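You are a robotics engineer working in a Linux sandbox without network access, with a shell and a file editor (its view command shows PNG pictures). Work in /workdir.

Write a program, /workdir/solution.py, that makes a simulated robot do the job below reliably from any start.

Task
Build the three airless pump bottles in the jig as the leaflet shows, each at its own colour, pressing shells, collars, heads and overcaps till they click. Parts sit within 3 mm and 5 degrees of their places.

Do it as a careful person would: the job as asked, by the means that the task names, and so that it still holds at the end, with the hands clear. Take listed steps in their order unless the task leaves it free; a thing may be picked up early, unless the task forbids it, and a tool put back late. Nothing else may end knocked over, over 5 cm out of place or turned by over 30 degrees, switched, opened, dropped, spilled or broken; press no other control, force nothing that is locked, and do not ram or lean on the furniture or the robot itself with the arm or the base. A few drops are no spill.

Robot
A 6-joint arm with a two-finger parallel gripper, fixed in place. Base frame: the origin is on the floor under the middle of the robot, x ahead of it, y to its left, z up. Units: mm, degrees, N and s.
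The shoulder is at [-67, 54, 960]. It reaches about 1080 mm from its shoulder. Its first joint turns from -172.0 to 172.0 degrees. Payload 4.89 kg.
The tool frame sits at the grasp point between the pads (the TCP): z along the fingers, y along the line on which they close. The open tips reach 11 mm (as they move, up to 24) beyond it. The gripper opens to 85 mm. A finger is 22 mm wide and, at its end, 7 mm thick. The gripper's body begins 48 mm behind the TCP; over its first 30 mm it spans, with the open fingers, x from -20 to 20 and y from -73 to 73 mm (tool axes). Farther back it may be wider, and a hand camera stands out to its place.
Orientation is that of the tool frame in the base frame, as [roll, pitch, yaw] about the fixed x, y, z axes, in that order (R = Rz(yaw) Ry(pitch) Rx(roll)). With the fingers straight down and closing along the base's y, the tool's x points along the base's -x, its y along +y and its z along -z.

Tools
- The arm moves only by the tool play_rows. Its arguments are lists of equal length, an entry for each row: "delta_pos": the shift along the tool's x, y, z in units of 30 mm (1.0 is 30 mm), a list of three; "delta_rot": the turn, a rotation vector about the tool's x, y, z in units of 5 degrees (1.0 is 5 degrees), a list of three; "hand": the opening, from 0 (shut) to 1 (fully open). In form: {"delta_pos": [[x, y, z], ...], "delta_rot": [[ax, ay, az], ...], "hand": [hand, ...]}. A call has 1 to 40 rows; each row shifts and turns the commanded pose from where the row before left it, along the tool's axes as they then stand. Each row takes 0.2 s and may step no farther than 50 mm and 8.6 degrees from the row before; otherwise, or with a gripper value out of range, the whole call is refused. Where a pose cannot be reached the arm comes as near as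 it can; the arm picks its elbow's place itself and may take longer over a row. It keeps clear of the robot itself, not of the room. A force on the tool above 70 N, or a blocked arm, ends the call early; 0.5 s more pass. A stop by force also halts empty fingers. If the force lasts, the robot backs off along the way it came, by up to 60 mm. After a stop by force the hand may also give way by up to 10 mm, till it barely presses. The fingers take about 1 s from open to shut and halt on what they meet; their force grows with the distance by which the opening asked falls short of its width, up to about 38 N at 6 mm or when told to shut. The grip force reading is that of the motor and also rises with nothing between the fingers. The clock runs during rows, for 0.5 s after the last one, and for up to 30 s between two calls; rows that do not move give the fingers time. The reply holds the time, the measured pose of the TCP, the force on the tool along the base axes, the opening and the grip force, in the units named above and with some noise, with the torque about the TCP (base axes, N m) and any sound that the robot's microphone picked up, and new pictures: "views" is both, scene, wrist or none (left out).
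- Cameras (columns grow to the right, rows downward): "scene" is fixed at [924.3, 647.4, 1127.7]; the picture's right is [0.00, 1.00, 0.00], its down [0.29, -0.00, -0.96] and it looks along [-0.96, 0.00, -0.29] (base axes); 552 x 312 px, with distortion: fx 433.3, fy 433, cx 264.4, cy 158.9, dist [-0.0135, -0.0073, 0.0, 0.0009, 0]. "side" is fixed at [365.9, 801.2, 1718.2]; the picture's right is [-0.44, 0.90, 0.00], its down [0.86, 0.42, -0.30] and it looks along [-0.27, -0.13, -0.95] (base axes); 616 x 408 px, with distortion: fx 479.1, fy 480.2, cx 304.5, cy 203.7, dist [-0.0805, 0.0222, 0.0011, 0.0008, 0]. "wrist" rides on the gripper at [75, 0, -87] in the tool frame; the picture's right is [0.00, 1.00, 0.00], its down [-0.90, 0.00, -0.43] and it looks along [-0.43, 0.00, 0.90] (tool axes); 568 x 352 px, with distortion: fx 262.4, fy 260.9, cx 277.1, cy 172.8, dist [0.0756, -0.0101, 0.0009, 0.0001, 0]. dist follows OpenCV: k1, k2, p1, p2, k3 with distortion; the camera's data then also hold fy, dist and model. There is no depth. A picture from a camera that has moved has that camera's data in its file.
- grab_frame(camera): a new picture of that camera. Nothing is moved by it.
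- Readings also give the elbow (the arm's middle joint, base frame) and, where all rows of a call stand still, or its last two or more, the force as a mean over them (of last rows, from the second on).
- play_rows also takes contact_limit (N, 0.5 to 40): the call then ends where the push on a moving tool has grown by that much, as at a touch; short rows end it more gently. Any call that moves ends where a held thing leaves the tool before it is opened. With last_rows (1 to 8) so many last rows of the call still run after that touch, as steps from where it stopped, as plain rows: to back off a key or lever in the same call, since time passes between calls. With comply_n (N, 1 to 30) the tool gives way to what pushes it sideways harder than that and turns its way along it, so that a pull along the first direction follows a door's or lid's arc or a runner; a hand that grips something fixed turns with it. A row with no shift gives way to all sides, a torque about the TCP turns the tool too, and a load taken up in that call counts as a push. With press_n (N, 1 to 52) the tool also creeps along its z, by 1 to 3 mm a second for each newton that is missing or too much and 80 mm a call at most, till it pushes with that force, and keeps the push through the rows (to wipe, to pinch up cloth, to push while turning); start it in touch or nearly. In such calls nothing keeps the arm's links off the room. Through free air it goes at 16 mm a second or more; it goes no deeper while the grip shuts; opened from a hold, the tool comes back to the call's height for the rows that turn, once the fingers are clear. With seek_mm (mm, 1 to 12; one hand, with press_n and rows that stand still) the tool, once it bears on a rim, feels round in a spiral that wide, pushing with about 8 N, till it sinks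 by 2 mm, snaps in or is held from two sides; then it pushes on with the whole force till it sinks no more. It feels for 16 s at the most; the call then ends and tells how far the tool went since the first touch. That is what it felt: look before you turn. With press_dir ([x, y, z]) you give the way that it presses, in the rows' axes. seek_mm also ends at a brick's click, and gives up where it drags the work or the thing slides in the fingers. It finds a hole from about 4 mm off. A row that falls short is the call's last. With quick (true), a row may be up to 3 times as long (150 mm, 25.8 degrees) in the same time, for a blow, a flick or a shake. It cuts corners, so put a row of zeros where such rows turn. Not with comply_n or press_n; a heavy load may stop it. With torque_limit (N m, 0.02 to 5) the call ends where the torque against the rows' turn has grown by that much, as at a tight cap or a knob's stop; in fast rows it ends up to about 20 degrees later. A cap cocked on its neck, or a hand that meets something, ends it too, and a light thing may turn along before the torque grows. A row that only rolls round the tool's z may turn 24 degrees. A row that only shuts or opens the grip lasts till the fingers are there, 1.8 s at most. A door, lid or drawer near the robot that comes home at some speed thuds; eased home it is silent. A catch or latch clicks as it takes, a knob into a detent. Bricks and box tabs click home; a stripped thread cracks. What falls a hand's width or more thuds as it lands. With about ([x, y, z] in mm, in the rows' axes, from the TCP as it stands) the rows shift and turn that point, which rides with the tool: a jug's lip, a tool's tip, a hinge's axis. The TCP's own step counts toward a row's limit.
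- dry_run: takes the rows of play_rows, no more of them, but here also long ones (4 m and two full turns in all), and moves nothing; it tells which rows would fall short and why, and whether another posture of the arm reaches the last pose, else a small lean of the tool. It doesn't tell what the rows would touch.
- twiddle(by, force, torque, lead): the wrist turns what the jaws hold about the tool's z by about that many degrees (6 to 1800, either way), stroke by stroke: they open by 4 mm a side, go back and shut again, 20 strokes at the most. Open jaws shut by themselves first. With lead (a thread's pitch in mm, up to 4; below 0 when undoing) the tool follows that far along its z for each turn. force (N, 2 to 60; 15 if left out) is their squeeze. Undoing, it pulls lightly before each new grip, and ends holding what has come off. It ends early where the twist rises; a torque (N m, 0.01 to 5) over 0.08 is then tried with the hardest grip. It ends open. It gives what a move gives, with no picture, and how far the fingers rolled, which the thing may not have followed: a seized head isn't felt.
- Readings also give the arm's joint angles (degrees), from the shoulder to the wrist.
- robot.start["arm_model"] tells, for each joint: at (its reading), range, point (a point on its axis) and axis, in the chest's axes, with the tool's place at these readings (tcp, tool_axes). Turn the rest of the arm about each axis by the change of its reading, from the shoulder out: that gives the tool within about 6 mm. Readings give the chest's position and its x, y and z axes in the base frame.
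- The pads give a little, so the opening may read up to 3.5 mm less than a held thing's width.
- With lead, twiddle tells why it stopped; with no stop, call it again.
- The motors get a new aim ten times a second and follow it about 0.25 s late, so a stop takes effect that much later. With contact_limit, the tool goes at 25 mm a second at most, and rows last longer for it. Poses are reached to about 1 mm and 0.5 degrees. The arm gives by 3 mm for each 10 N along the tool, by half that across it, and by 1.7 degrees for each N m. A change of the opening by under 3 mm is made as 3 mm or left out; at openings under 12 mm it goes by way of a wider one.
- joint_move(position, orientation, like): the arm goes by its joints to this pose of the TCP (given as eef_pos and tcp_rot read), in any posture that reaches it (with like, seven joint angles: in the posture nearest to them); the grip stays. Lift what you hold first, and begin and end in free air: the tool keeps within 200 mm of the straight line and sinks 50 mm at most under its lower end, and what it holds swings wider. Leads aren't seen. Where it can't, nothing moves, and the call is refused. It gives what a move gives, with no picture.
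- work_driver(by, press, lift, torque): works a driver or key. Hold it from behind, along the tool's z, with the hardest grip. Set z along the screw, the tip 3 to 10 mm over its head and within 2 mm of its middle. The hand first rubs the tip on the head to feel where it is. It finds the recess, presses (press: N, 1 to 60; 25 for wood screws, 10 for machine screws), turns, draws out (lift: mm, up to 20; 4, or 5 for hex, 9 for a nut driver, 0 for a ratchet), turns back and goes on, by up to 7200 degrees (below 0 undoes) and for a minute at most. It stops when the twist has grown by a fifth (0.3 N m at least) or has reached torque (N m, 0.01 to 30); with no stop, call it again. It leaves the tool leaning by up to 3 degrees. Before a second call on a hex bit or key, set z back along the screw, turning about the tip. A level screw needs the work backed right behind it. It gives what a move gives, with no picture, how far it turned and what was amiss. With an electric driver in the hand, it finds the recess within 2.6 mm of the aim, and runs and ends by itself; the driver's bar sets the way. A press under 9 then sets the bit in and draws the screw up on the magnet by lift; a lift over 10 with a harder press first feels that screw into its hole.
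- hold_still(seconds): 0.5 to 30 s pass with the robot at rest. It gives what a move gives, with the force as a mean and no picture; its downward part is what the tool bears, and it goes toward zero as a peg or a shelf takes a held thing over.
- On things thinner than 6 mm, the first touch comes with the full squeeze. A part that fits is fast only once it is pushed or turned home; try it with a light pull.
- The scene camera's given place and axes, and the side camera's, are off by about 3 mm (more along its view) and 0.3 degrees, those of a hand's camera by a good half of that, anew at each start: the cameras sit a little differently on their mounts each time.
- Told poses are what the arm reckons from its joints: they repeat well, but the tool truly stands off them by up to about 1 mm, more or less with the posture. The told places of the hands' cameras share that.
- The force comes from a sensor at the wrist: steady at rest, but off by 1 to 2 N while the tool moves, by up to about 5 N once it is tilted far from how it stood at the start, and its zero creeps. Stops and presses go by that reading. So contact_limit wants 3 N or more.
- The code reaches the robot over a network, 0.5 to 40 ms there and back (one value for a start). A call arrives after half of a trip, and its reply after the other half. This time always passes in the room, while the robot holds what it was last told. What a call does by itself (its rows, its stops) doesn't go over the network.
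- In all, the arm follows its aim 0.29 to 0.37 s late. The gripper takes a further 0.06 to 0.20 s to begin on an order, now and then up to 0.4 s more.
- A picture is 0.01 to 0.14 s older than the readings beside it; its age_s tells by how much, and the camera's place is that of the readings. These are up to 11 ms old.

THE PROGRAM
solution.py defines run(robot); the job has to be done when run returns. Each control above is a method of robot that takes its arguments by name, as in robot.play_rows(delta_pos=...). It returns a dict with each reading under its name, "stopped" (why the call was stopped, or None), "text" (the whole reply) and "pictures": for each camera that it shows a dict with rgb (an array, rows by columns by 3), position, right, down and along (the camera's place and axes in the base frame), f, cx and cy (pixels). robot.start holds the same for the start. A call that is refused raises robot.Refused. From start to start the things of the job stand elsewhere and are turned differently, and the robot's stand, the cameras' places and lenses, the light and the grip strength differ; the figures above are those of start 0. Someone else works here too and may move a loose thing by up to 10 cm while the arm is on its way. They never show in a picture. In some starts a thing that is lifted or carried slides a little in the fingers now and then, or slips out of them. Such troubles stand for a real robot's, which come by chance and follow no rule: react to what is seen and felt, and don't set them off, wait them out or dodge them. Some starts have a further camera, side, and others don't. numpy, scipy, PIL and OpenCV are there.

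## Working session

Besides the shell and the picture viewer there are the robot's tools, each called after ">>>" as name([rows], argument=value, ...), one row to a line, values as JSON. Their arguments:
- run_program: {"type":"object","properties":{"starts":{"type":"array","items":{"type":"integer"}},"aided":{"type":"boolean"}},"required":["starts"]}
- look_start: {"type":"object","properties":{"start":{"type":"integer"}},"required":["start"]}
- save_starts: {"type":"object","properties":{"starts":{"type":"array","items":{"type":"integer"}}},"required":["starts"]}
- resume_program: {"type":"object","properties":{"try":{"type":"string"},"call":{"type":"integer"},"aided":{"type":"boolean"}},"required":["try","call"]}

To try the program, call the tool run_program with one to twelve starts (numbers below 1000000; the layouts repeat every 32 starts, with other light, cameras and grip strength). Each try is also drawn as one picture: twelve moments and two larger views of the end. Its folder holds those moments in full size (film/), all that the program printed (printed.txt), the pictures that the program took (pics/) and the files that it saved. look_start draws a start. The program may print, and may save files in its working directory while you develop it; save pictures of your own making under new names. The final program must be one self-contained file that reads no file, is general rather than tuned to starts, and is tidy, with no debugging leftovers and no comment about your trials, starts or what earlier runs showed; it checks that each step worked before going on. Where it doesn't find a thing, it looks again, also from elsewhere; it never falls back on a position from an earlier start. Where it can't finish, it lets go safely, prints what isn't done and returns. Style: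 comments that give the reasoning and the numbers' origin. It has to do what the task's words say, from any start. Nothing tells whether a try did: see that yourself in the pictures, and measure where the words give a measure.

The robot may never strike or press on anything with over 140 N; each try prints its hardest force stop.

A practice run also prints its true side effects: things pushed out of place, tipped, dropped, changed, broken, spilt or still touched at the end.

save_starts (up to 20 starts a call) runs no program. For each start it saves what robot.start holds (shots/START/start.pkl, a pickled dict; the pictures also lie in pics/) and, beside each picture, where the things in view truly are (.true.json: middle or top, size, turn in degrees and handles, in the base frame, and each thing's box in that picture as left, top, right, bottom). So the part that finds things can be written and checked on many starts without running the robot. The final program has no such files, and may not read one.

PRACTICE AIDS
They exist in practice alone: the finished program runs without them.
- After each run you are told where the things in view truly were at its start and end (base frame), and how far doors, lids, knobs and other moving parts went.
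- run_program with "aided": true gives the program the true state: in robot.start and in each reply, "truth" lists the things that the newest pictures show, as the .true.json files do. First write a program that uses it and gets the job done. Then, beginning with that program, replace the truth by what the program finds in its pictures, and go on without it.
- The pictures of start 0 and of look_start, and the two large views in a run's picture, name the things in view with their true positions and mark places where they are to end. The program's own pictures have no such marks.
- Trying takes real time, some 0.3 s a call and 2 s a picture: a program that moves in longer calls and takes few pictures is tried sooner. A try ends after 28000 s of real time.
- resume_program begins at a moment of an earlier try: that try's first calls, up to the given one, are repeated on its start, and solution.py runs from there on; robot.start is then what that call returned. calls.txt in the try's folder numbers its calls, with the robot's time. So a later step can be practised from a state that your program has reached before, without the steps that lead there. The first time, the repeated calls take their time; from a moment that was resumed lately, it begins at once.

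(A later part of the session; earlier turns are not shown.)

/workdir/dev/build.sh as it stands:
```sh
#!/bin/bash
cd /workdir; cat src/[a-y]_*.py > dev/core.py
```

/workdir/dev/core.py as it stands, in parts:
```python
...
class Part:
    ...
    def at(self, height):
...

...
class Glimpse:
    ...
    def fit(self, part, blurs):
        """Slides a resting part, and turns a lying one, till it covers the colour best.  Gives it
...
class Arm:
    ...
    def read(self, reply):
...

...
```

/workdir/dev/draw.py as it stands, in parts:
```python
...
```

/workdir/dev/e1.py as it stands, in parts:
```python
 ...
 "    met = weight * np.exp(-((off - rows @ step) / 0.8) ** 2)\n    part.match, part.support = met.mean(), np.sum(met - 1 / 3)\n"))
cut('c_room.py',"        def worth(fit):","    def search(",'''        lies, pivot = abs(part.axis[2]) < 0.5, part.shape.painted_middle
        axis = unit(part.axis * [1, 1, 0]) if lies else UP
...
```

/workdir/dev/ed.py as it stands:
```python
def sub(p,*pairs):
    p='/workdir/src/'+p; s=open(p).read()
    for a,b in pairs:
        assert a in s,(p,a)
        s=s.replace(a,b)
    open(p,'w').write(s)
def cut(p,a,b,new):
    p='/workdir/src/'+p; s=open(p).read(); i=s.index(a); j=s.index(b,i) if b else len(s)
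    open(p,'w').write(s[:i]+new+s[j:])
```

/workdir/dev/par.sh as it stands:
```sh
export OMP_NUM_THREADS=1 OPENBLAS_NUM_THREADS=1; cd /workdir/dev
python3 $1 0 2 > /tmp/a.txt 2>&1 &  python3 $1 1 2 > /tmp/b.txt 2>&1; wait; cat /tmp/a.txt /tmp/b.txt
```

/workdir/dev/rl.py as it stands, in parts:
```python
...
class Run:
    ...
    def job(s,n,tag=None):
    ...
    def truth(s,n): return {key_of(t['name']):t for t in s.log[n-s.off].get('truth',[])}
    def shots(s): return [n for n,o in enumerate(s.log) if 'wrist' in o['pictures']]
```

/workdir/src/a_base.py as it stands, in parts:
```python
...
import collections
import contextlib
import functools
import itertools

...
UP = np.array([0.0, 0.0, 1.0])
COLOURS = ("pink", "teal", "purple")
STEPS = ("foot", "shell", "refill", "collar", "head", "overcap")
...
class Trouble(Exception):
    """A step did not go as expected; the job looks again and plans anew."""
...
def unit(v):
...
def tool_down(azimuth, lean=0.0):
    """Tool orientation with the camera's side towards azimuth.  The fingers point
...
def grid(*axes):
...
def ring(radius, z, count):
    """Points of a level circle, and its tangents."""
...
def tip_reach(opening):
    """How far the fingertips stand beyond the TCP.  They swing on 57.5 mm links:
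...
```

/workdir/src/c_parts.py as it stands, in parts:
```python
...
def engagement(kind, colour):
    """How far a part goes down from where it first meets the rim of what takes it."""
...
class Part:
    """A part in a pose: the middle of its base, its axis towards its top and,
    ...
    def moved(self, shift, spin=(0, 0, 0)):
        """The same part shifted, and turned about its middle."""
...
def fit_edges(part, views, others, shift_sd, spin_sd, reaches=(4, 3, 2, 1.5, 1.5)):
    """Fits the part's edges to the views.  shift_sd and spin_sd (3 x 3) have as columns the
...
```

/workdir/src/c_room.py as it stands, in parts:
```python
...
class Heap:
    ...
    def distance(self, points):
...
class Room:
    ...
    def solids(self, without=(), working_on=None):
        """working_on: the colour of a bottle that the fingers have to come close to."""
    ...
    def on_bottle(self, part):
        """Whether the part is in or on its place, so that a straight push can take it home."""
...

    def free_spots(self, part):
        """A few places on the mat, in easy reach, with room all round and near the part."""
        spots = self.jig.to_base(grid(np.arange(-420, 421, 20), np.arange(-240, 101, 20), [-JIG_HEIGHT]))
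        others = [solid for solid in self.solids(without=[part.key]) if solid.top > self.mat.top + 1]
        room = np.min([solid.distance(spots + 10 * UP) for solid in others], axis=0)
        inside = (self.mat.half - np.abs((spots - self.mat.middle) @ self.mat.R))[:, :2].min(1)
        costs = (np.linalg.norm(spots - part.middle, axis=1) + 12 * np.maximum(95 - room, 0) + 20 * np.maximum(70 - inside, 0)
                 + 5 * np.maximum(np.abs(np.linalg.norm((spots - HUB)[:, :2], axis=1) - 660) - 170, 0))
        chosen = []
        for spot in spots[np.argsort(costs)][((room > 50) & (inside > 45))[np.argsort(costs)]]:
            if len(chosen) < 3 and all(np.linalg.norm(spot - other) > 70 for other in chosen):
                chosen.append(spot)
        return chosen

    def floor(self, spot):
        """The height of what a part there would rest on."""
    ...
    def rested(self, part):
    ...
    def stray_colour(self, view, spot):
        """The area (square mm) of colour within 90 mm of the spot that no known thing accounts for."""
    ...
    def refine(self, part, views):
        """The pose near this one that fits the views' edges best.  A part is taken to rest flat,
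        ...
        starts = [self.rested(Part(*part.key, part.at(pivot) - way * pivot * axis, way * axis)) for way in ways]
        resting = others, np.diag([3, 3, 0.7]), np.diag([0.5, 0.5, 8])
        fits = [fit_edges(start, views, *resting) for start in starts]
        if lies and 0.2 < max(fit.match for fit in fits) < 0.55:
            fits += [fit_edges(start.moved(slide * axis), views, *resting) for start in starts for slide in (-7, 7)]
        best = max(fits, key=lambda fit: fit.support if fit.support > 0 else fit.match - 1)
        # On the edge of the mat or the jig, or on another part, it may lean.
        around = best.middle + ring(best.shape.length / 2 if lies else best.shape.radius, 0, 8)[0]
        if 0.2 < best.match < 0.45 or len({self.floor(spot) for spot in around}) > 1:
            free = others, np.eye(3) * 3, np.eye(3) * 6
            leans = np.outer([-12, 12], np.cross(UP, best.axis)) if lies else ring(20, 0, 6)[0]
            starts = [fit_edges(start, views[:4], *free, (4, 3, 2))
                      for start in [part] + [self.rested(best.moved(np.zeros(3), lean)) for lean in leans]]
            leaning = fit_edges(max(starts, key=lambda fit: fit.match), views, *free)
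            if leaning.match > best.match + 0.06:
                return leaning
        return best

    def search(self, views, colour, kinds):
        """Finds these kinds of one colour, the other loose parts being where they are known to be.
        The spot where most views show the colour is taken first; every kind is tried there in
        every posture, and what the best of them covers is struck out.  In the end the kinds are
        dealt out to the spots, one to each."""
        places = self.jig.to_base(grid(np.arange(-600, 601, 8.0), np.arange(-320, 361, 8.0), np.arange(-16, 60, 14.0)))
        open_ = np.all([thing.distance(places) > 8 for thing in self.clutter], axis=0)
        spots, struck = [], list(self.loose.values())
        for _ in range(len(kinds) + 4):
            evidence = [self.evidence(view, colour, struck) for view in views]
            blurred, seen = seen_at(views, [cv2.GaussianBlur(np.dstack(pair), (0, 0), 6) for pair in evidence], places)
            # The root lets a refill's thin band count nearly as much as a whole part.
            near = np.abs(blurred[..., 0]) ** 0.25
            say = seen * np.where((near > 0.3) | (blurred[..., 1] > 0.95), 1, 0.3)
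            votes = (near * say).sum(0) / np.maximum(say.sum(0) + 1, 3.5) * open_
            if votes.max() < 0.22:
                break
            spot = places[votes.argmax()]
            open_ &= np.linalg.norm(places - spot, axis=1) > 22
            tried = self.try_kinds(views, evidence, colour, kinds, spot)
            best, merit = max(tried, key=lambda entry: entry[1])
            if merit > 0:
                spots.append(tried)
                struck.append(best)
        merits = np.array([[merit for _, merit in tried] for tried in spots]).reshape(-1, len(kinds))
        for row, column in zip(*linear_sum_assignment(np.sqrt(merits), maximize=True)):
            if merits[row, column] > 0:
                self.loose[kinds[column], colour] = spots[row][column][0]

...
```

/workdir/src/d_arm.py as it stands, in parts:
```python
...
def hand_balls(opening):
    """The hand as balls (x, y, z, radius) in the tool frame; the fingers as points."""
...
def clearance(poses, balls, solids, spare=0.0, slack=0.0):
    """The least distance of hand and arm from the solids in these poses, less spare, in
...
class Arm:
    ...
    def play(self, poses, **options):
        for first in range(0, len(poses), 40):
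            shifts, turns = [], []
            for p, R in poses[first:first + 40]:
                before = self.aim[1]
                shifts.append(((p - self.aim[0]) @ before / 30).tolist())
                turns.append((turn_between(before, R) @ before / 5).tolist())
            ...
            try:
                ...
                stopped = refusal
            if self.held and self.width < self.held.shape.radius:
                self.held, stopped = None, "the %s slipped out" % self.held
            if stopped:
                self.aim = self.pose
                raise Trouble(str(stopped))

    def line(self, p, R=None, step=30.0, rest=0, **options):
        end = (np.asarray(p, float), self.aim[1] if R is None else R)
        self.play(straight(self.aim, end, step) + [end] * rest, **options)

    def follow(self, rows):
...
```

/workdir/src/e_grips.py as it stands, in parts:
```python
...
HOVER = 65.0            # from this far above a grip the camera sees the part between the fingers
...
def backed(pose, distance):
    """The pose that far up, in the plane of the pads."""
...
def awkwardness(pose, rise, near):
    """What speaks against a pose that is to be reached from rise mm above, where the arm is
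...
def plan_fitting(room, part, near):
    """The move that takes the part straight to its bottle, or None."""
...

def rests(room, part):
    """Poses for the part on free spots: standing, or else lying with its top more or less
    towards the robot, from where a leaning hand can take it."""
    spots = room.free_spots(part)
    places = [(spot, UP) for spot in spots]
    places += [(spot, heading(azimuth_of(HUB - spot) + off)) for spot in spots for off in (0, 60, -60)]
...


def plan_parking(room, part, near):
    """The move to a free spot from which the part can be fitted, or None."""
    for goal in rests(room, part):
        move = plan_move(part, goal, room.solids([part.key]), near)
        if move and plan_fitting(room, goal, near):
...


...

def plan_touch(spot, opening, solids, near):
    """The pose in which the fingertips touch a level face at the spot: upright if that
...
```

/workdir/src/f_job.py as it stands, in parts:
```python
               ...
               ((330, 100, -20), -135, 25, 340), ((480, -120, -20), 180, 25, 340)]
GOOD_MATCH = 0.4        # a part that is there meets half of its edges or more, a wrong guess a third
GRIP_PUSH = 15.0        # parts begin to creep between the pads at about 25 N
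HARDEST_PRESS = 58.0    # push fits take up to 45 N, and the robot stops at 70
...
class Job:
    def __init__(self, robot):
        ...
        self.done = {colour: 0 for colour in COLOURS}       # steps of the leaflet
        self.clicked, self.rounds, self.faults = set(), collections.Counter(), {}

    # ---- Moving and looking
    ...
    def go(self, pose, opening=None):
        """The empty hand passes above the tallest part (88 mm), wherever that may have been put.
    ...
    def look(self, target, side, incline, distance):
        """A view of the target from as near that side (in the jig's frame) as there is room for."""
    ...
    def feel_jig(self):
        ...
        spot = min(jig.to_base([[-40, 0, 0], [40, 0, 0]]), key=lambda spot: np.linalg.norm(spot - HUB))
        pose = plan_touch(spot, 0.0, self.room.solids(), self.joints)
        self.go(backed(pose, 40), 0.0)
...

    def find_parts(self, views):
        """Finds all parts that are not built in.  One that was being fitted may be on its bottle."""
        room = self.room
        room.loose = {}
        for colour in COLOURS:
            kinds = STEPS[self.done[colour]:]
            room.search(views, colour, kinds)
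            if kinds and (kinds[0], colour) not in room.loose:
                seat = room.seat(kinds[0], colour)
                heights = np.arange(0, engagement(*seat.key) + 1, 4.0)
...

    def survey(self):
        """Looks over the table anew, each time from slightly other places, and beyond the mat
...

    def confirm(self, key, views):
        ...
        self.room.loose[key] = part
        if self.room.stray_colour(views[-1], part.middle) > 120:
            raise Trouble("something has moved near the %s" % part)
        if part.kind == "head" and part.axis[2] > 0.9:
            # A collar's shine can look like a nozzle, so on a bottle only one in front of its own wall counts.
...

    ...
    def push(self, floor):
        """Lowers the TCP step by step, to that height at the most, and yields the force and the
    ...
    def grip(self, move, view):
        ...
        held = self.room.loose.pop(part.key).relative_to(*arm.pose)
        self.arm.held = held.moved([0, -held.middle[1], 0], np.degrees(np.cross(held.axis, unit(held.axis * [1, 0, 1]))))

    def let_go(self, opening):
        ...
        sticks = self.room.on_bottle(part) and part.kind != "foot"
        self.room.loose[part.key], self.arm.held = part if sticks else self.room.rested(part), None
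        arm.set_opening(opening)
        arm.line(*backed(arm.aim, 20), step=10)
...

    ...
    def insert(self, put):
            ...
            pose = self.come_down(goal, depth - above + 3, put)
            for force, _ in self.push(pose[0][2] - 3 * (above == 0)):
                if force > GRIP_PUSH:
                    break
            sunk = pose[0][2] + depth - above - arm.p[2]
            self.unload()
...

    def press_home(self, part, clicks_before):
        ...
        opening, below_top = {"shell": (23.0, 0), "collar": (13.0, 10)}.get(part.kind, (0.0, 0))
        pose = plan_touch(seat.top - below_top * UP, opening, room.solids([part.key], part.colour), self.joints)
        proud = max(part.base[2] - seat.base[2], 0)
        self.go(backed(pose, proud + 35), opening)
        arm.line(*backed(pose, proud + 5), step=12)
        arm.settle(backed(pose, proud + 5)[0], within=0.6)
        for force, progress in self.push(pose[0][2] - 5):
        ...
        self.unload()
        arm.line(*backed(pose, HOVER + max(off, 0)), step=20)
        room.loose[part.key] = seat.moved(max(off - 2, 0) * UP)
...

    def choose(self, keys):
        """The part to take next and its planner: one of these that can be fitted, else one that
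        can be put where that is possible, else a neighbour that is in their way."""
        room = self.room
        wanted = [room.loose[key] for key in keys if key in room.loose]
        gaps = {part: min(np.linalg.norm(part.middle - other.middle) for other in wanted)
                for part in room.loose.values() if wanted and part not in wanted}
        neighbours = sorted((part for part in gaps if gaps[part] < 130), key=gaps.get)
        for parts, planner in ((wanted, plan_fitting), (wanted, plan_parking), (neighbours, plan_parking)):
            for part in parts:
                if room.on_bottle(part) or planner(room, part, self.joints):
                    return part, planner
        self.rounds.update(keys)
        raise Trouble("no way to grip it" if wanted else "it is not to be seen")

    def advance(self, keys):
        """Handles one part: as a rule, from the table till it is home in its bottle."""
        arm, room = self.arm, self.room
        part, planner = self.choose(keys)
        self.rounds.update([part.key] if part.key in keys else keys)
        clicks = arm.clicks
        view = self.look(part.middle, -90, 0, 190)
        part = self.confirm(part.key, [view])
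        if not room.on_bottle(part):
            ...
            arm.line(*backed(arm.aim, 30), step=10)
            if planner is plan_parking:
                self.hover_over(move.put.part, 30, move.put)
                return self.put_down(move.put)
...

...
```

```bash
cd /workdir/dev; cat > e2.py <<'E'
from ed import *
sub('c_room.py',
("""        if 0.2 < best.match < 0.45 or len({self.floor(spot) for spot in around}) > 1:
            free = others, np.eye(3) * 3, np.eye(3) * 6
            leans = np.outer([-12, 12], np.cross(UP, best.axis)) if lies else ring(20, 0, 6)[0]
            starts = [fit_edges(start, views[:4], *free, (4, 3, 2))
                      for start in [part] + [self.rested(best.moved(np.zeros(3), lean)) for lean in leans]]
""","""        floors = {self.floor(spot) for spot in around}
        if 0.2 < best.match < 0.45 or len(floors) > 1:
            free = others, np.eye(3) * 3, np.eye(3) * 6
            leans = np.outer([-12, 12], np.cross(UP, best.axis)) if lies else ring(20, 0, 6)[0]
            starts = [best.moved(np.zeros(3), lean) for lean in leans]
            if part.kind == "collar" and part.key in self.tumbled:
                # Upside down it rests on its stem and its rim, 38 degrees off plumb.
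                starts += [Part(*part.key, best.middle - 15 * axis, axis) for axis in unit(ring(0.78, -1, 8)[0])]
            starts = [part] + [start.moved(UP * (min(floors) - start.lowest)) for start in starts]
            starts = [fit_edges(start, views[:4], *free, (4, 3, 2)) for start in starts]
"""),
("""        open_ = np.all([thing.distance(places) > 8 for thing in self.clutter], axis=0)
""","""        taken = self.clutter + [solid for bottle in self.bottles.values() for solid in bottle.solids()]
        open_ = np.all([thing.distance(places) > 8 for thing in taken], axis=0)
"""))
cut('d_arm.py',"            if self.held and self.width < self.held.shape.radius:","    def line(",'''            if self.held and self.width < self.held.shape.radius:
                self.held, stopped = None, "the %s slipped out" % self.held
            if stopped:
                self.aim = self.pose
                # Fingertips that have borne on a rim pass for having held it.
                if self.held or "held thing" not in str(stopped):
                    raise Trouble(str(stopped))
                return self.line(*poses[-1])

''')
cut('e_grips.py',"def plan_touch(",None,'''def plan_touch(spot, opening, rise, solids, near):
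    """The pose in which the fingertips, coming from rise mm above, touch a level face at the spot:
    upright if that is in reach, else leaning, with their lowest edge on it."""
    poses = [(spot - R @ [-11 * np.sign(lean), 0, tip_reach(opening)], R)
             for azimuth, lean in grid(np.arange(0, 360, 15), [0, 8, -8, 15, -15, 25, -25]) for R in [tool_down(azimuth, lean)]]
    for pose in sorted(poses, key=lambda pose: awkwardness(pose, rise, near) + 0.5 * (pose[1][2, 0] != 0)):
        if clearance([backed(pose, distance) for distance in np.linspace(3, rise, 6)], hand_balls(opening), solids) >= 1.5:
            return pose
    raise Trouble("no room to press")
''')
sub('e_grips.py',
("""def rests(room, part):""","""def rests(room, part, keep_from=()):"""),
("    spots = room.free_spots(part)\n","    spots = room.free_spots(part, keep_from)\n"),
('''def plan_parking(room, part, near):
    """The move to a free spot from which the part can be fitted, or None."""
    for goal in rests(room, part):
''','''def plan_parking(room, part, near, keep_from=()):
    """The move to a free spot from which the part can be fitted, or None."""
    for goal in rests(room, part, keep_from):
'''))
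sub('c_room.py',
('''    def free_spots(self, part):
        """A few places on the mat, in easy reach, with room all round and near the part."""''',
'''    def without(self, parts):
        """The room as it would be with these parts taken away."""
        room = copy.copy(self)
        room.loose = {key: part for key, part in self.loose.items() if part not in parts}
        return room

    def free_spots(self, part, keep_from):
        """A few places on the mat, in easy reach, with room all round and near the part,
        but out of the way of a hand that works at the parts to keep from."""'''),
("""        inside = (self.mat.half""","""        for other in keep_from:
            room = np.minimum(room, np.linalg.norm(spots - other.middle, axis=1) - 110)
        inside = (self.mat.half"""))
sub('a_base.py',("import contextlib\n","import contextlib\nimport copy\n"))

sub('f_job.py',
("GOOD_MATCH = 0.4        # a part that is there meets half of its edges or more, a wrong guess a third",
 "GOOD_MATCH = 0.36       # a part that is there meets half of its edges or so, a wrong guess a quarter"),
("GRIP_PUSH = 15.0        # parts begin to creep between the pads at about 25 N",
 "GRIP_PUSH = 15.0        # parts begin to creep between the pads at about 25 N"),
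("        self.clicked, self.rounds, self.faults = set(), collections.Counter(), {}\n",
 "        self.clicked, self.alarmed, self.rounds, self.faults = set(), set(), collections.Counter(), {}\n"),
("plan_touch(spot, 0.0, self.room.solids(), self.joints)","plan_touch(spot, 0.0, 40, self.room.solids(), self.joints)"),
("self.arm.held = held.moved([0,","self.room.tumbled.add(part.key)\n        arm.held = held.moved([0,"),
("        self.room.loose[part.key], self.arm.held = part if sticks else self.room.rested(part), None\n",
 "        self.room.loose[part.key], arm.held = part if sticks else self.room.rested(part), None\n        self.room.tumbled.discard(part.key)\n"),
("""        pose = plan_touch(seat.top - below_top * UP, opening, room.solids([part.key], part.colour), self.joints)
        proud = max(part.base[2] - seat.base[2], 0)
        self.go(backed(pose, proud + 35), opening)
""","""        proud = max(part.base[2] - seat.base[2], 0)
        pose = plan_touch(seat.top - below_top * UP, opening, proud + 30, room.solids([part.key], part.colour), self.joints)
        self.go(backed(pose, proud + 30), opening)
"""),
("arm.line(*backed(pose, HOVER + max(off, 0)), step=20)","arm.line(*backed(pose, proud + 30), step=20)"),
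("""                if force > GRIP_PUSH:
                    break
""","""                if force > GRIP_PUSH and (progress < 1 or force > 1.5 * GRIP_PUSH):
                    break
"""),
("for force, _ in self.push(pose[0][2] - 3 * (above == 0)):","for force, progress in self.push(pose[0][2] - 3 * (above == 0)):"),
("""        if self.room.stray_colour(views[-1], part.middle) > 120:
            raise Trouble("something has moved near the %s" % part)
""","""        # One look over the table settles it; what is stray even then is a bit of the background.
        if key not in self.alarmed and not self.room.on_bottle(part) and self.room.stray_colour(views[-1], part.middle) > 120:
            self.alarmed.add(key)
            raise Trouble("something has moved near the %s" % part)
"""),
("""        view = self.look(part.middle, -90, 0, 190)
""","""        # From straight above, flat tops glare and rims merge; each round looks from another side.
        view = self.look(part.middle, 30 - 120 * self.rounds[part.key], 22, 190)
"""))
cut('f_job.py',"    def find_parts(","    def survey(",'''    def find_parts(self, views):
        """Finds all parts that are not built in.  One that was left on its bottle is sought there first."""
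        room = self.room
        left = [room.refine(part, views) for part in room.loose.values() if room.on_bottle(part)]
        room.loose = {part.key: part for part in left if part.match > GOOD_MATCH}
        for colour in COLOURS:
            room.search(views, colour, [kind for kind in STEPS[self.done[colour]:] if (kind, colour) not in room.loose])

''')
cut('f_job.py',"    def choose(","    def advance(",'''    def choose(self, keys):
        """The part to take next and its planner: one of these that can be fitted, else one that
        can be put where that is possible, else a neighbour that is in the way."""
        room, near = self.room, self.joints
        wanted = [room.loose[key] for key in keys if key in room.loose]
        for planner, part in itertools.product((plan_fitting, plan_parking), wanted):
            if room.on_bottle(part) or planner(room, part, near):
                return part, planner
        for part in wanted:
            seat = room.seat(*part.key)
            gaps = {other: min(np.linalg.norm(other.middle - at.middle) for at in (part, seat))
                    for other in room.loose.values() if other is not part and not room.on_bottle(other)}
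            neighbours = sorted((other for other in gaps if gaps[other] < 150), key=gaps.get)
            planner = functools.partial(plan_parking, keep_from=(part, seat))
            for gone in [[other] for other in neighbours] + [neighbours]:
                if plan_fitting(room.without(gone), part, near) or plan_parking(room.without(gone), part, near):
                    for other in gone:
                        if planner(room, other, near):
                            return other, planner
        self.rounds.update(keys)
        raise Trouble("no way to grip it" if wanted else "it is not to be seen")

''')
sub('f_job.py',("            if planner is plan_parking:\n","            if planner is not plan_fitting:\n"))
E
python3 e2.py && bash build.sh
```

```text
(no output)
```

```bash
cd /workdir/dev; cat > t_x.py <<'E'
from rl import *
import sys,re
for d in ('015_start0','015_start43','015_start57','015_start59')[int(sys.argv[1])::2]:
    r=Run(d); shots=r.shots(); seen=set()
    for l in open(r.d+'/trace.txt'):
        if ' survey ' not in l: continue
        n=int(l.split()[0]); j=r.job(n,'advance'); room=j['room']; room.tumbled=set()
        views=[r.view(k) for k in shots if n-18<=k<=n]
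        T={}
        for k in shots:
            if n-18<=k<=n: T.update(r.truth(k))
        for c in COLOURS:
            if j['done'][c]==6: continue
            key=(STEPS[j['done'][c]],c); seat=room.seat(*key)
            there=key in T and np.linalg.norm((np.array(T[key]['centre'])-seat.base)[:2])<5
            if (key,there) in seen: continue
            seen.add((key,there))
            p=max((room.refine(Part(*key,seat.at(z),UP),views) for z in np.arange(0,engagement(*key)+1,4.)),key=lambda p:p.support)
            print(d[4:],n,p,'THERE' if there else 'absent','%.2f %.0f'%(p.match,p.support),'dz %.1f'%(p.base[2]-seat.base[2]), '%.1f'%(p.at(p.shape.length/2)[2]-T[key]['centre'][2]) if there else '')
E
time bash par.sh t_x.py
```

```text
start0 78 pink foot THERE 0.74 172 dz -0.2 -0.3
start0 78 teal foot absent 0.27 -35 dz 7.6 
start0 78 purple foot absent 0.20 -57 dz -1.1 
start0 305 pink refill absent 0.46 32 dz 2.8 
start0 305 teal refill absent 0.46 26 dz 2.9 
start0 305 purple shell THERE 0.58 133 dz -0.3 -0.5
start0 667 pink head absent 0.13 -25 dz 4.1 
start0 667 teal collar THERE 0.66 135 dz 0.8 -0.4
start57 270 pink foot absent 0.21 -71 dz 7.8 
start57 270 teal foot absent 0.15 -80 dz 0.2 
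start57 270 purple shell absent 0.13 -149 dz -0.3 
start43 401 pink collar absent 0.28 -37 dz -0.8 
start43 401 teal collar absent 0.27 -47 dz -0.8 
start43 401 purple refill absent 0.46 28 dz 2.6 
start43 675 pink head absent 0.21 -20 dz -0.0 
start43 675 teal head absent 0.19 -24 dz 0.2 
start59 78 pink foot THERE 0.71 161 dz -0.1 -0.9
start59 78 teal foot absent 0.25 -44 dz 7.7 
start59 78 purple foot absent 0.23 -56 dz 7.1 
start59 139 teal shell absent 0.22 -66 dz -0.3 
start59 178 pink shell absent 0.20 -84 dz -0.5 
start59 557 pink collar absent 0.29 -21 dz -0.5 
start59 557 teal collar absent 0.31 -11 dz -0.7 
start59 557 purple refill THERE 0.73 97 dz 67.0 0.2
real	0m7.992s
user	0m14.962s
sys	0m0.679s
```

```bash
cd /workdir/dev; cat > e3.py <<'E'
from ed import *
cut('f_job.py',"    def find_parts(","    def survey(",'''    def find_parts(self, views):
        """Finds all parts that are not built in.  The next one of a bottle may be on it already."""
        room = self.room
        room.loose = {}
        for colour in COLOURS:
            kinds = STEPS[self.done[colour]:]
            if kinds:
                room.search(views, colour, kinds)
                seat = room.seat(kinds[0], colour)
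                heights = np.arange(0, engagement(*seat.key) + 1, 4.0)
                fits = [room.refine(Part(*seat.key, seat.at(z), UP), views) for z in heights]
                fits = [fit for fit in fits if fit.match > GOOD_MATCH] + [room.loose.get(seat.key)]
                if any(fits):
                    room.loose[seat.key] = max(filter(None, fits), key=lambda fit: fit.support)

''')
import re
p='/workdir/src/f_job.py'; s=open(p).read()
# use the local name where there is one
out=[]; has=False
for l in s.split('\n'):
    if l.startswith('    def '): has=False
    if has: l=l.replace('self.arm.','arm.')
    if re.match(r'\s+arm(, [\w(), ]+)? = self\.arm',l): has=True
    out.append(l)
open(p,'w').write('\n'.join(out))
E
python3 e3.py && bash build.sh && grep -n "self.arm.held" ../src/f_job.py | head -20; cat t_parts.py; sed -n 1,40p t_plan.py
```

```text
34:        if self.arm.held:
35:            return np.vstack([hand_balls(2 * self.arm.held.shape.radius), self.arm.held.balls()])
42:        level = self.room.jig.mat_z + (50 if self.arm.held else 105)
214:        arm, part = self.arm, self.arm.held.carried(*self.arm.pose)
225:        R, part = self.arm.R, self.arm.held.carried(*self.arm.pose)
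233:        self.arm.held = fit.relative_to(*self.arm.pose)
238:        others = self.room.solids([bottle.key])[1:] + (self.arm.held.carried(*self.arm.pose).solids() if self.arm.held else [])
246:        self.go(pose_for(self.arm.held, goal.moved(height * UP), put.pose[1]))
253:        arm, pose = self.arm, pose_for(self.arm.held, goal, put.pose[1])
260:        self.go(pose_for(self.arm.held, put.part.moved(30 * UP), put.pose[1]))
271:        arm, (kind, colour) = self.arm, self.arm.held.key
341:        turned = self.arm.held.carried(*arm.aim).moved(np.zeros(3), spin)
342:        arm.line(turned.base - turn(spin) @ arm.aim[1] @ self.arm.held.base, turn(spin) @ arm.aim[1], step=5, rest=1)
from data import *
import time
def cmp(p,t):
    c=p.at(p.shape.length/2); return c-t['centre'], angle(p.axis,UP)-t['tilt']
if __name__=='__main__':
  for d in DIRS[int(sys.argv[1])::int(sys.argv[2])]:
    log,views,jig,err,T=load(d); t=time.time(); room=Room(jig); room.measure(views)
    for c in COLOURS: room.search(views,c,STEPS)
    for k in list(room.loose): room.loose[k]=room.refine(room.loose[k],views)
    t1=time.time()-t; out=[]; E=[];M=[]
    for k in itertools.product(STEPS,COLOURS):
        if k not in room.loose: out.append('MISSING %s %s'%k); continue
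        q=room.loose[k]; M.append(q.match)
        if k in T:
            e,a=cmp(q,T[k]); E.append(np.linalg.norm(e))
            if np.linalg.norm(e)>2.5 or abs(a)>4 or q.match<.45: out.append('%s %s %.0f m %.2f'%(q,e,a,q.match))
        elif q.axis[2]<.99: out.append('%s axis %s'%(q,q.axis))
    print(d[-7:],'%.0fs'%t1,'med err %.1f'%np.median(E),'match',np.round(np.percentile(M,[0,50]),2).tolist(),*['\n    '+o for o in out],flush=True)
    pickle.dump(room,open(d+'/room2.pkl','wb'))
from data import *
import time
def desc(pl):
    h,a,b=pl; lean=np.degrees(np.arctan2(h.axis[0],-h.axis[2])); part=a.part
    return '%s%s L%.0f %.1f/%.1f%s'%(part.colour[:2],part.kind[:4],lean,a.cost,b.cost,'n' if a.opening<2*part.shape.radius+10 else '')
for d in DIRS[int(sys.argv[1])::int(sys.argv[2])]:
    room=pickle.load(open(d+'/room2.pkl','rb')); near=joints_for(room.jig.to_base([0,-100,150]),tool_down(room.jig.yaw-90)); out=[];T=[]
    rng=np.random.default_rng(0)
    for kind in STEPS:
        for c in COLOURS:
            part=room.loose[kind,c]; t=time.time()
            if kind=='head': part.nozzle=unit(np.cross(part.axis,heading(rng.uniform(0,360))))
            pl=plan_fitting(room,part,near)
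            if pl is None:
                pl=plan_parking(room,part,near); out.append('PARK %s'%(pl and desc(pl)+str(pl.put.part.axis)))
            elif pl.pick.cost+pl.put.cost>1.5: out.append(desc(pl))
            del room.loose[kind,c]
            plan_touch(room.seat(kind,c).top,0.,room.solids([],c),near)
            room.bottles[c]=Part('built '+kind,c,room.jig.pocket(c),UP); T.append(time.time()-t)
    print(d[-7:],'t %.1f max %.1f'%(np.mean(T),max(T)),'; '.join(out),flush=True)
```

```bash
cd /workdir/dev; sed -i 's/plan_touch(room.seat(kind,c).top,0.,room/plan_touch(room.seat(kind,c).top,0.,100 if kind=="refill" else 36,room/' t_plan.py; bash par.sh t_parts.py; bash par.sh t_plan.py
```

```text
start33 16s med err 0.7 match [0.62, 0.74]
start36 17s med err 1.0 match [0.6, 0.69]
start43 16s med err 0.2 match [0.58, 0.75]
start52 16s med err 0.6 match [0.51, 0.65]
start59 15s med err 0.9 match [0.62, 0.74]
start34 15s med err 0.8 match [0.49, 0.66]
start41 17s med err 0.6 match [0.5, 0.59]
start48 17s med err 0.5 match [0.6, 0.75]
start57 17s med err 1.3 match [0.47, 0.64]
start61 14s med err 1.8 match [0.57, 0.64]
start33 t 1.1 max 2.3 pishel L-55 0.9/2.0; teshel L-55 0.9/2.0; pushel L-65 0.7/3.7
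start36 t 1.0 max 2.3 pishel L-55 0.8/2.0; teshel L-55 1.1/2.0; pushel L-65 1.3/3.2
start43 t 1.2 max 2.7 pishel L-45 1.4/1.4; teshel L-45 1.7/1.3; PARK purefi L105 1.7/0.2[-1.   0.1  0. ]
start52 t 1.3 max 2.8 pishel L65 3.1/2.9; pushel L45 1.4/1.4; pirefi L-55 3.8/2.0n; PARK puhead L-8 0.1/0.1[0. 0. 1.]
start59 t 1.6 max 6.9 pishel L65 0.6/2.8; PARK teshel L90 0.4/0.1[ 0.4 -0.9  0. ]
start34 t 1.2 max 3.1 pishel L-45 1.6/1.4; pushel L-45 1.4/1.3
start41 t 1.1 max 2.4 pishel L-45 1.4/1.4; teshel L65 1.9/2.8; pushel L-45 1.3/1.4
start48 t 1.3 max 2.9 pishel L-55 1.0/2.0; PARK pushel L90 0.6/0.2[-0.8 -0.6  0. ]
start57 t 1.3 max 3.0 PARK purefi L105 0.7/0.2[-0.2 -1.   0. ]
start61 t 1.2 max 2.7 pishel L65 2.0/2.8n; teshel L65 0.6/2.9; pushel L55 0.9/2.2; terefi L-35 0.8/0.8
```

>>> run_program(starts=[57,59,43,52,61,48,36,31], aided=true)

```text
start 57: the program ran to its end; ended at 1479 s after 883 calls; force stops 0; side effects: none; picture: runs/016_start57/film.png
truly, at the start (base frame, mm): pink bottle foot middle [534.0, 539.0, 759.0], turned 37.0 degrees; short refill middle [723.0, 650.0, 776.0], turned 159.0 degrees; teal bottle foot middle [612.0, 539.0, 759.0], turned 114.0 degrees; medium refill middle [757.0, 700.0, 782.0], turned -53.0 degrees; purple bottle foot middle [370.0, 451.0, 756.0], turned 112.0 degrees; long refill middle [244.0, 844.0, 753.0], turned 0.0 degrees; pink outer shell middle [289.0, 670.0, 774.0], turned 0.0 degrees; pink pump collar middle [669.0, 518.0, 767.0], turned 0.0 degrees; pink pump head middle [569.0, 627.0, 756.0], turned 107.0 degrees; pink overcap middle [364.0, 552.0, 763.0], turned 63.0 degrees; teal outer shell middle [365.0, 670.0, 780.0], turned 0.0 degrees; teal pump collar middle [467.0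, 574.0, 767.0], turned 130.0 degrees; teal pump head middle [522.0, 620.0, 756.0], turned -73.0 degrees; teal overcap middle [756.0, 570.0, 763.0], turned 114.0 degrees; purple outer shell middle [365.0, 746.0, 790.0], turned 0.0 degrees; purple pump collar middle [669.0, 594.0, 767.0], turned 0.0 degrees
truly, at the end (base frame, mm): pink bottle foot middle [476.0, 702.0, 771.0], turned 39.0 degrees; short refill middle [476.0, 702.0, 810.0], turned -124.0 degrees; teal bottle foot middle [556.0, 702.0, 771.0], turned 117.0 degrees; medium refill middle [556.0, 703.0, 816.0], turned -5.0 degrees; purple bottle foot middle [636.0, 702.0, 771.0], turned -145.0 degrees; long refill middle [442.0, 829.0, 753.0], turned -91.0 degrees; pink outer shell middle [476.0, 702.0, 802.0], turned 18.0 degrees; pink pump collar middle [476.0, 702.0, 839.0], turned 18.0 degrees; pink pump head middle [476.0, 702.0, 860.0], turned 0.0 degrees; pink overcap middle [476.0, 702.0, 858.0], turned 18.0 degrees; teal outer shell middle [556.0, 702.0, 808.0], turned -28.0 degrees; teal pump collar middle [556.0, 702.0, 851.0], turned 89.0 degrees; teal pump head middle [556.0, 702.0, 872.0], turned -1.0 degrees; teal overcap middle [556.0, 702.0, 871.0], turned 143.0 degrees; purple outer shell middle [636.0, 702.0, 818.0], turned -35.0 degrees; purple pump collar middle [669.0, 594.0, 767.0], turned 0.0 degrees
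407 588s the purple refill slipped out
426 623s no way to grip it
445 689s no way to grip it
464 756s no way to grip it
484 823s no way to grip it
504 890s no way to grip it
523 956s no way to grip it
639 1151s the fingers missed the pink head
Not done: the purple bottle lacks its refill and what follows (no way to grip it)

start 59: the program ran to its end; ended at 1192 s after 909 calls; force stops 0; side effects: none; picture: runs/016_start59/film.png
truly, at the start (base frame, mm): pink bottle foot middle [141.0, 661.0, 759.0], turned 45.0 degrees; short refill middle [190.0, 887.0, 776.0], turned 132.0 degrees; teal bottle foot middle [187.0, 729.0, 759.0], turned 10.0 degrees; medium refill middle [-5.0, 859.0, 782.0], turned -116.0 degrees; purple bottle foot middle [208.0, 638.0, 757.0], turned 93.0 degrees; long refill middle [-254.0, 716.0, 784.0], turned -90.0 degrees; pink outer shell middle [-140.0, 616.0, 766.0], turned -76.0 degrees; pink pump collar middle [268.0, 757.0, 767.0], turned -124.0 degrees; pink pump head middle [141.0, 769.0, 756.0], turned 45.0 degrees; pink overcap middle [7.0, 595.0, 763.0], turned -174.0 degrees; teal outer shell middle [-108.0, 664.0, 766.0], turned 44.0 degrees; teal pump collar middle [33.0, 661.0, 767.0], turned 45.0 degrees; teal pump head middle [83.0, 732.0, 756.0], turned -156.0 degrees; teal overcap middle [280.0, 873.0, 763.0], turned 161.0 degrees; purple outer shell middle [-128.0, 715.0, 790.0], turned 45.0 degrees; purple pump collar middle [155.0, 822.0, 767.0], turned -27.0 degrees
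truly, at the end (base frame, mm): pink bottle foot middle [-19.0, 762.0, 771.0], turned 49.0 degrees; short refill middle [-19.0, 763.0, 810.0], turned -162.0 degrees; teal bottle foot middle [37.0, 819.0, 771.0], turned 11.0 degrees; medium refill middle [37.0, 820.0, 816.0], turned -116.0 degrees; purple bottle foot middle [94.0, 876.0, 771.0], turned 142.0 degrees; long refill middle [94.0, 876.0, 826.0], turned -131.0 degrees; pink outer shell middle [-19.0, 762.0, 802.0], turned 54.0 degrees; pink pump collar middle [-19.0, 762.0, 839.0], turned -103.0 degrees; pink pump head middle [-19.0, 762.0, 860.0], turned 44.0 degrees; pink overcap middle [-19.0, 762.0, 858.0], turned 156.0 degrees; teal outer shell middle [37.0, 819.0, 808.0], turned -10.0 degrees; teal pump collar middle [37.0, 819.0, 851.0], turned 15.0 degrees; teal pump head middle [37.0, 819.0, 872.0], turned 45.0 degrees; teal overcap middle [37.0, 819.0, 870.0], turned -169.0 degrees; purple outer shell middle [94.0, 876.0, 818.0], turned 33.0 degrees; purple pump collar middle [94.0, 876.0, 871.0], turned -24.0 degrees
112 189s something has moved near the purple foot
625 833s the fingers missed the teal head
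All three bottles are built.

start 43: the program ran to its end; ended at 1120 s after 853 calls; force stops 0; side effects: none; picture: runs/016_start43/film.png
truly, at the start (base frame, mm): pink bottle foot middle [592.0, -364.0, 759.0], turned 175.0 degrees; short refill middle [681.0, -612.0, 776.0], turned -137.0 degrees; teal bottle foot middle [568.0, -443.0, 759.0], turned -90.0 degrees; medium refill middle [825.0, -460.0, 782.0], turned 69.0 degrees; purple bottle foot middle [531.0, -277.0, 759.0], turned 81.0 degrees; long refill middle [908.0, -72.0, 754.0], turned 93.0 degrees; pink outer shell middle [716.0, -103.0, 766.0], turned 92.0 degrees; pink pump collar middle [568.0, -519.0, 767.0], turned -90.0 degrees; pink pump head middle [629.0, -465.0, 756.0], turned 8.0 degrees; pink overcap middle [606.0, -224.0, 763.0], turned -170.0 degrees; teal outer shell middle [739.0, -220.0, 766.0], turned 97.0 degrees; teal pump collar middle [644.0, -291.0, 767.0], turned -90.0 degrees; teal pump head middle [678.0, -371.0, 756.0], turned 125.0 degrees; teal overcap middle [626.0, -619.0, 763.0], turned -17.0 degrees; purple outer shell middle [796.0, -215.0, 790.0], turned -90.0 degrees; purple pump collar middle [644.0, -519.0, 767.0], turned -90.0 degrees
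truly, at the end (base frame, mm): pink bottle foot middle [753.0, -326.0, 771.0], turned 171.0 degrees; short refill middle [754.0, -326.0, 810.0], turned -139.0 degrees; teal bottle foot middle [753.0, -405.0, 771.0], turned -103.0 degrees; medium refill middle [753.0, -406.0, 816.0], turned 114.0 degrees; purple bottle foot middle [752.0, -486.0, 771.0], turned 19.0 degrees; long refill middle [753.0, -487.0, 826.0], turned -180.0 degrees; pink outer shell middle [753.0, -326.0, 802.0], turned -169.0 degrees; pink pump collar middle [753.0, -326.0, 839.0], turned -106.0 degrees; pink pump head middle [753.0, -326.0, 860.0], turned -90.0 degrees; pink overcap middle [753.0, -326.0, 858.0], turned 161.0 degrees; teal outer shell middle [753.0, -405.0, 808.0], turned -135.0 degrees; teal pump collar middle [753.0, -405.0, 851.0], turned -90.0 degrees; teal pump head middle [753.0, -405.0, 872.0], turned -91.0 degrees; teal overcap middle [753.0, -405.0, 870.0], turned -1.0 degrees; purple outer shell middle [752.0, -486.0, 818.0], turned -120.0 degrees; purple pump collar middle [752.0, -486.0, 871.0], turned -90.0 degrees
359 493s something has moved near the purple refill
All three bottles are built.

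start 52: the program ran to its end; ended at 1394 s after 1015 calls; force stops 0; side effects: none; picture: runs/016_start52/film.png
truly, at the start (base frame, mm): pink bottle foot middle [247.0, 697.0, 759.0], turned 45.0 degrees; short refill middle [232.0, 978.0, 776.0], turned 135.0 degrees; teal bottle foot middle [300.0, 750.0, 759.0], turned 45.0 degrees; medium refill middle [88.0, 916.0, 782.0], turned 77.0 degrees; purple bottle foot middle [335.0, 706.0, 759.0], turned -134.0 degrees; long refill middle [-27.0, 602.0, 792.0], turned 133.0 degrees; pink outer shell middle [-106.0, 627.0, 766.0], turned -111.0 degrees; pink pump collar middle [352.0, 816.0, 767.0], turned 34.0 degrees; pink pump head middle [247.0, 804.0, 756.0], turned 45.0 degrees; pink overcap middle [109.0, 621.0, 763.0], turned 174.0 degrees; teal outer shell middle [32.0, 697.0, 780.0], turned 45.0 degrees; teal pump collar middle [125.0, 705.0, 767.0], turned -160.0 degrees; teal pump head middle [175.0, 776.0, 756.0], turned 37.0 degrees; teal overcap middle [317.0, 949.0, 763.0], turned -132.0 degrees; purple outer shell middle [-31.0, 768.0, 766.0], turned -140.0 degrees; purple pump collar middle [289.0, 856.0, 767.0], turned 99.0 degrees
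truly, at the end (base frame, mm): pink bottle foot middle [87.0, 798.0, 771.0], turned 44.0 degrees; short refill middle [87.0, 798.0, 810.0], turned 165.0 degrees; teal bottle foot middle [144.0, 854.0, 771.0], turned 48.0 degrees; medium refill middle [143.0, 855.0, 816.0], turned 65.0 degrees; purple bottle foot middle [200.0, 910.0, 771.0], turned -170.0 degrees; pink outer shell middle [87.0, 798.0, 802.0], turned -4.0 degrees; pink pump collar middle [87.0, 798.0, 839.0], turned 3.0 degrees; pink pump head middle [87.0, 798.0, 860.0], turned 45.0 degrees; pink overcap middle [87.0, 798.0, 859.0], turned -141.0 degrees; teal outer shell middle [144.0, 854.0, 808.0], turned -26.0 degrees; teal pump collar middle [144.0, 854.0, 851.0], turned 114.0 degrees; teal pump head middle [144.0, 854.0, 872.0], turned 46.0 degrees; teal overcap middle [144.0, 854.0, 870.0], turned -117.0 degrees; purple outer shell middle [200.0, 910.0, 818.0], turned -155.0 degrees; purple pump collar middle [200.0, 910.0, 871.0], turned 83.0 degrees; purple pump head middle [200.0, 910.0, 892.0], turned 42.0 degrees
692 926s the purple head has slid too far in the fingers
754 1026s the purple head has slid too far in the fingers
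898 1228s the teal bottle is not where it was
All three bottles are built.

start 61: the program ran to its end; ended at 1645 s after 1093 calls; force stops 0; side effects: none; picture: runs/016_start61/film.png
truly, at the start (base frame, mm): pink bottle foot middle [517.0, 518.0, 759.0], turned 0.0 degrees; short refill middle [571.0, 767.0, 776.0], turned 30.0 degrees; teal bottle foot middle [575.0, 524.0, 759.0], turned 126.0 degrees; medium refill middle [768.0, 739.0, 782.0], turned -49.0 degrees; purple bottle foot middle [364.0, 480.0, 759.0], turned -56.0 degrees; long refill middle [226.0, 677.0, 792.0], turned -85.0 degrees; pink outer shell middle [310.0, 742.0, 766.0], turned 5.0 degrees; pink pump collar middle [673.0, 504.0, 767.0], turned 131.0 degrees; pink pump head middle [593.0, 594.0, 756.0], turned 0.0 degrees; pink overcap middle [330.0, 620.0, 763.0], turned 86.0 degrees; teal outer shell middle [369.0, 691.0, 766.0], turned 54.0 degrees; teal pump collar middle [467.0, 578.0, 767.0], turned -106.0 degrees; teal pump head middle [533.0, 625.0, 756.0], turned -29.0 degrees; teal overcap middle [751.0, 623.0, 763.0], turned 79.0 degrees; purple outer shell middle [367.0, 763.0, 766.0], turned 170.0 degrees; purple pump collar middle [665.0, 583.0, 767.0], turned 170.0 degrees
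truly, at the end (base frame, mm): pink bottle foot middle [475.0, 703.0, 771.0], turned 17.0 degrees; short refill middle [475.0, 703.0, 810.0], turned 75.0 degrees; teal bottle foot middle [556.0, 702.0, 771.0], turned 111.0 degrees; medium refill middle [556.0, 702.0, 816.0], turned 13.0 degrees; purple bottle foot middle [636.0, 702.0, 771.0], turned -101.0 degrees; long refill middle [636.0, 702.0, 826.0], turned -130.0 degrees; pink outer shell middle [475.0, 703.0, 802.0], turned -148.0 degrees; pink pump collar middle [475.0, 703.0, 839.0], turned 132.0 degrees; pink pump head middle [475.0, 703.0, 860.0], turned 1.0 degrees; pink overcap middle [475.0, 703.0, 858.0], turned 87.0 degrees; teal outer shell middle [556.0, 702.0, 808.0], turned -53.0 degrees; teal pump collar middle [556.0, 702.0, 851.0], turned -148.0 degrees; teal pump head middle [556.0, 702.0, 872.0], turned 0.0 degrees; teal overcap middle [556.0, 702.0, 870.0], turned 138.0 degrees; purple outer shell middle [636.0, 702.0, 818.0], turned -45.0 degrees; purple pump collar middle [636.0, 702.0, 871.0], turned 140.0 degrees
149 234s the pink shell is not where it was
353 527s the teal bottle is not where it was
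764 1020s the purple head is not where it was
839 1166s the purple head is not where it was
869 1226s it is not to be seen
899 1292s it is not to be seen
928 1355s it is not to be seen
957 1418s it is not to be seen
986 1479s it is not to be seen
Not done: the purple bottle lacks its head and what follows (it is not to be seen)

start 48: the program ran to its end; ended at 1267 s after 902 calls; force stops 0; side effects: none; picture: runs/016_start48/film.png
truly, at the start (base frame, mm): pink bottle foot middle [767.0, 107.0, 759.0], turned 84.0 degrees; short refill middle [690.0, 114.0, 776.0], turned 178.0 degrees; teal bottle foot middle [819.0, 177.0, 759.0], turned 11.0 degrees; medium refill middle [820.0, 243.0, 782.0], turned 161.0 degrees; purple bottle foot middle [501.0, 430.0, 756.0], turned -153.0 degrees; long refill middle [839.0, 626.0, 792.0], turned -119.0 degrees; pink outer shell middle [708.0, 634.0, 766.0], turned -5.0 degrees; pink pump collar middle [553.0, 197.0, 767.0], turned -82.0 degrees; pink pump head middle [652.0, 242.0, 756.0], turned -159.0 degrees; pink overcap middle [660.0, 458.0, 763.0], turned -112.0 degrees; teal outer shell middle [720.0, 485.0, 780.0], turned -90.0 degrees; teal pump collar middle [650.0, 385.0, 767.0], turned -48.0 degrees; teal pump head middle [644.0, 333.0, 756.0], turned -90.0 degrees; teal overcap middle [621.0, 71.0, 763.0], turned -75.0 degrees; purple outer shell middle [820.0, 526.0, 766.0], turned -12.0 degrees; purple pump collar middle [644.0, 181.0, 767.0], turned -90.0 degrees
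truly, at the end (base frame, mm): pink bottle foot middle [753.0, 375.0, 771.0], turned 90.0 degrees; short refill middle [752.0, 375.0, 810.0], turned 166.0 degrees; teal bottle foot middle [752.0, 295.0, 771.0], turned 7.0 degrees; medium refill middle [753.0, 295.0, 816.0], turned -173.0 degrees; purple bottle foot middle [753.0, 215.0, 771.0], turned 177.0 degrees; long refill middle [753.0, 215.0, 826.0], turned -59.0 degrees; pink outer shell middle [753.0, 375.0, 802.0], turned -124.0 degrees; pink pump collar middle [753.0, 375.0, 839.0], turned -19.0 degrees; pink pump head middle [753.0, 375.0, 860.0], turned -89.0 degrees; pink overcap middle [753.0, 375.0, 858.0], turned -126.0 degrees; teal outer shell middle [752.0, 295.0, 808.0], turned -94.0 degrees; teal pump collar middle [752.0, 295.0, 851.0], turned -67.0 degrees; teal pump head middle [752.0, 295.0, 872.0], turned -90.0 degrees; teal overcap middle [752.0, 295.0, 870.0], turned -15.0 degrees; purple outer shell middle [753.0, 215.0, 818.0], turned -96.0 degrees; purple pump collar middle [753.0, 215.0, 871.0], turned -105.0 degrees
42 100s the fingers missed the pink foot
All three bottles are built.

start 36: the program ran to its end; ended at 1199 s after 878 calls; force stops 0; side effects: none; picture: runs/016_start36/film.png
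truly, at the start (base frame, mm): pink bottle foot middle [223.0, 652.0, 759.0], turned 36.0 degrees; short refill middle [90.0, 900.0, 776.0], turned 0.0 degrees; teal bottle foot middle [265.0, 715.0, 759.0], turned 45.0 degrees; medium refill middle [176.0, 978.0, 782.0], turned -90.0 degrees; purple bottle foot middle [181.0, 563.0, 759.0], turned -136.0 degrees; long refill middle [-25.0, 496.0, 792.0], turned 170.0 degrees; pink outer shell middle [-100.0, 583.0, 766.0], turned 87.0 degrees; pink pump collar middle [319.0, 769.0, 767.0], turned 45.0 degrees; pink pump head middle [211.0, 769.0, 756.0], turned 45.0 degrees; pink overcap middle [70.0, 631.0, 763.0], turned 17.0 degrees; teal outer shell middle [21.0, 674.0, 766.0], turned 67.0 degrees; teal pump collar middle [121.0, 667.0, 767.0], turned -135.0 degrees; teal pump head middle [188.0, 727.0, 756.0], turned 144.0 degrees; teal overcap middle [319.0, 876.0, 763.0], turned 45.0 degrees; purple outer shell middle [-89.0, 713.0, 766.0], turned 61.0 degrees; purple pump collar middle [258.0, 798.0, 767.0], turned -27.0 degrees
truly, at the end (base frame, mm): pink bottle foot middle [51.0, 762.0, 771.0], turned 34.0 degrees; short refill middle [51.0, 762.0, 810.0], turned 117.0 degrees; teal bottle foot middle [108.0, 819.0, 771.0], turned 43.0 degrees; medium refill middle [109.0, 819.0, 816.0], turned -62.0 degrees; purple bottle foot middle [165.0, 876.0, 771.0], turned -95.0 degrees; long refill middle [165.0, 876.0, 826.0], turned 125.0 degrees; pink outer shell middle [51.0, 762.0, 802.0], turned -103.0 degrees; pink pump collar middle [51.0, 762.0, 839.0], turned 29.0 degrees; pink pump head middle [51.0, 762.0, 860.0], turned 44.0 degrees; pink overcap middle [51.0, 762.0, 858.0], turned 3.0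 degrees; teal outer shell middle [108.0, 819.0, 808.0], turned -70.0 degrees; teal pump collar middle [108.0, 819.0, 851.0], turned 162.0 degrees; teal pump head middle [108.0, 819.0, 872.0], turned 44.0 degrees; teal overcap middle [108.0, 819.0, 870.0], turned 90.0 degrees; purple outer shell middle [165.0, 876.0, 818.0], turned 0.0 degrees; purple pump collar middle [165.0, 875.0, 871.0], turned -43.0 degrees
144 233s the pink shell is not where it was
300 474s the pink refill slipped out
All three bottles are built.

start 31: the program ran to its end; ended at 1729 s after 1294 calls; force stops 0; side effects: none; picture: runs/016_start31/film.png
truly, at the start (base frame, mm): pink bottle foot middle [501.0, 538.0, 759.0], turned 154.0 degrees; short refill middle [745.0, 772.0, 776.0], turned 28.0 degrees; teal bottle foot middle [593.0, 518.0, 759.0], turned 0.0 degrees; medium refill middle [565.0, 781.0, 782.0], turned -138.0 degrees; purple bottle foot middle [331.0, 474.0, 759.0], turned -174.0 degrees; long refill middle [226.0, 555.0, 792.0], turned 159.0 degrees; pink outer shell middle [220.0, 658.0, 766.0], turned 40.0 degrees; pink pump collar middle [665.0, 508.0, 767.0], turned -114.0 degrees; pink pump head middle [595.0, 564.0, 756.0], turned -83.0 degrees; pink overcap middle [360.0, 619.0, 763.0], turned 88.0 degrees; teal outer shell middle [372.0, 689.0, 766.0], turned -48.0 degrees; teal pump collar middle [441.0, 594.0, 767.0], turned 0.0 degrees; teal pump head middle [552.0, 617.0, 756.0], turned 168.0 degrees; teal overcap middle [765.0, 572.0, 763.0], turned 161.0 degrees; purple outer shell middle [309.0, 739.0, 766.0], turned 68.0 degrees; purple pump collar middle [656.0, 611.0, 767.0], turned 6.0 degrees
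truly, at the end (base frame, mm): pink bottle foot middle [476.0, 702.0, 771.0], turned 143.0 degrees; short refill middle [477.0, 703.0, 810.0], turned 93.0 degrees; teal bottle foot middle [556.0, 702.0, 771.0], turned -17.0 degrees; medium refill middle [556.0, 703.0, 816.0], turned -125.0 degrees; purple bottle foot middle [636.0, 703.0, 771.0], turned 147.0 degrees; long refill middle [636.0, 703.0, 826.0], turned 117.0 degrees; pink outer shell middle [476.0, 702.0, 802.0], turned -174.0 degrees; pink pump collar middle [476.0, 702.0, 839.0], turned -91.0 degrees; pink pump head middle [476.0, 702.0, 860.0], turned 2.0 degrees; pink overcap middle [476.0, 702.0, 858.0], turned 58.0 degrees; teal outer shell middle [556.0, 702.0, 808.0], turned -173.0 degrees; teal pump collar middle [556.0, 702.0, 851.0], turned -47.0 degrees; teal pump head middle [556.0, 702.0, 872.0], turned 0.0 degrees; teal overcap middle [556.0, 702.0, 870.0], turned 176.0 degrees; purple outer shell middle [636.0, 703.0, 818.0], turned -81.0 degrees; purple pump collar middle [636.0, 703.0, 871.0], turned -53.0 degrees
140 224s something has moved near the pink shell
299 462s the pink bottle is not where it was
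611 838s the purple collar has slid too far in the fingers
684 943s the purple collar has slid too far in the fingers
742 1033s the purple collar has slid too far in the fingers
859 1177s the purple collar does not go in
All three bottles are built.
```

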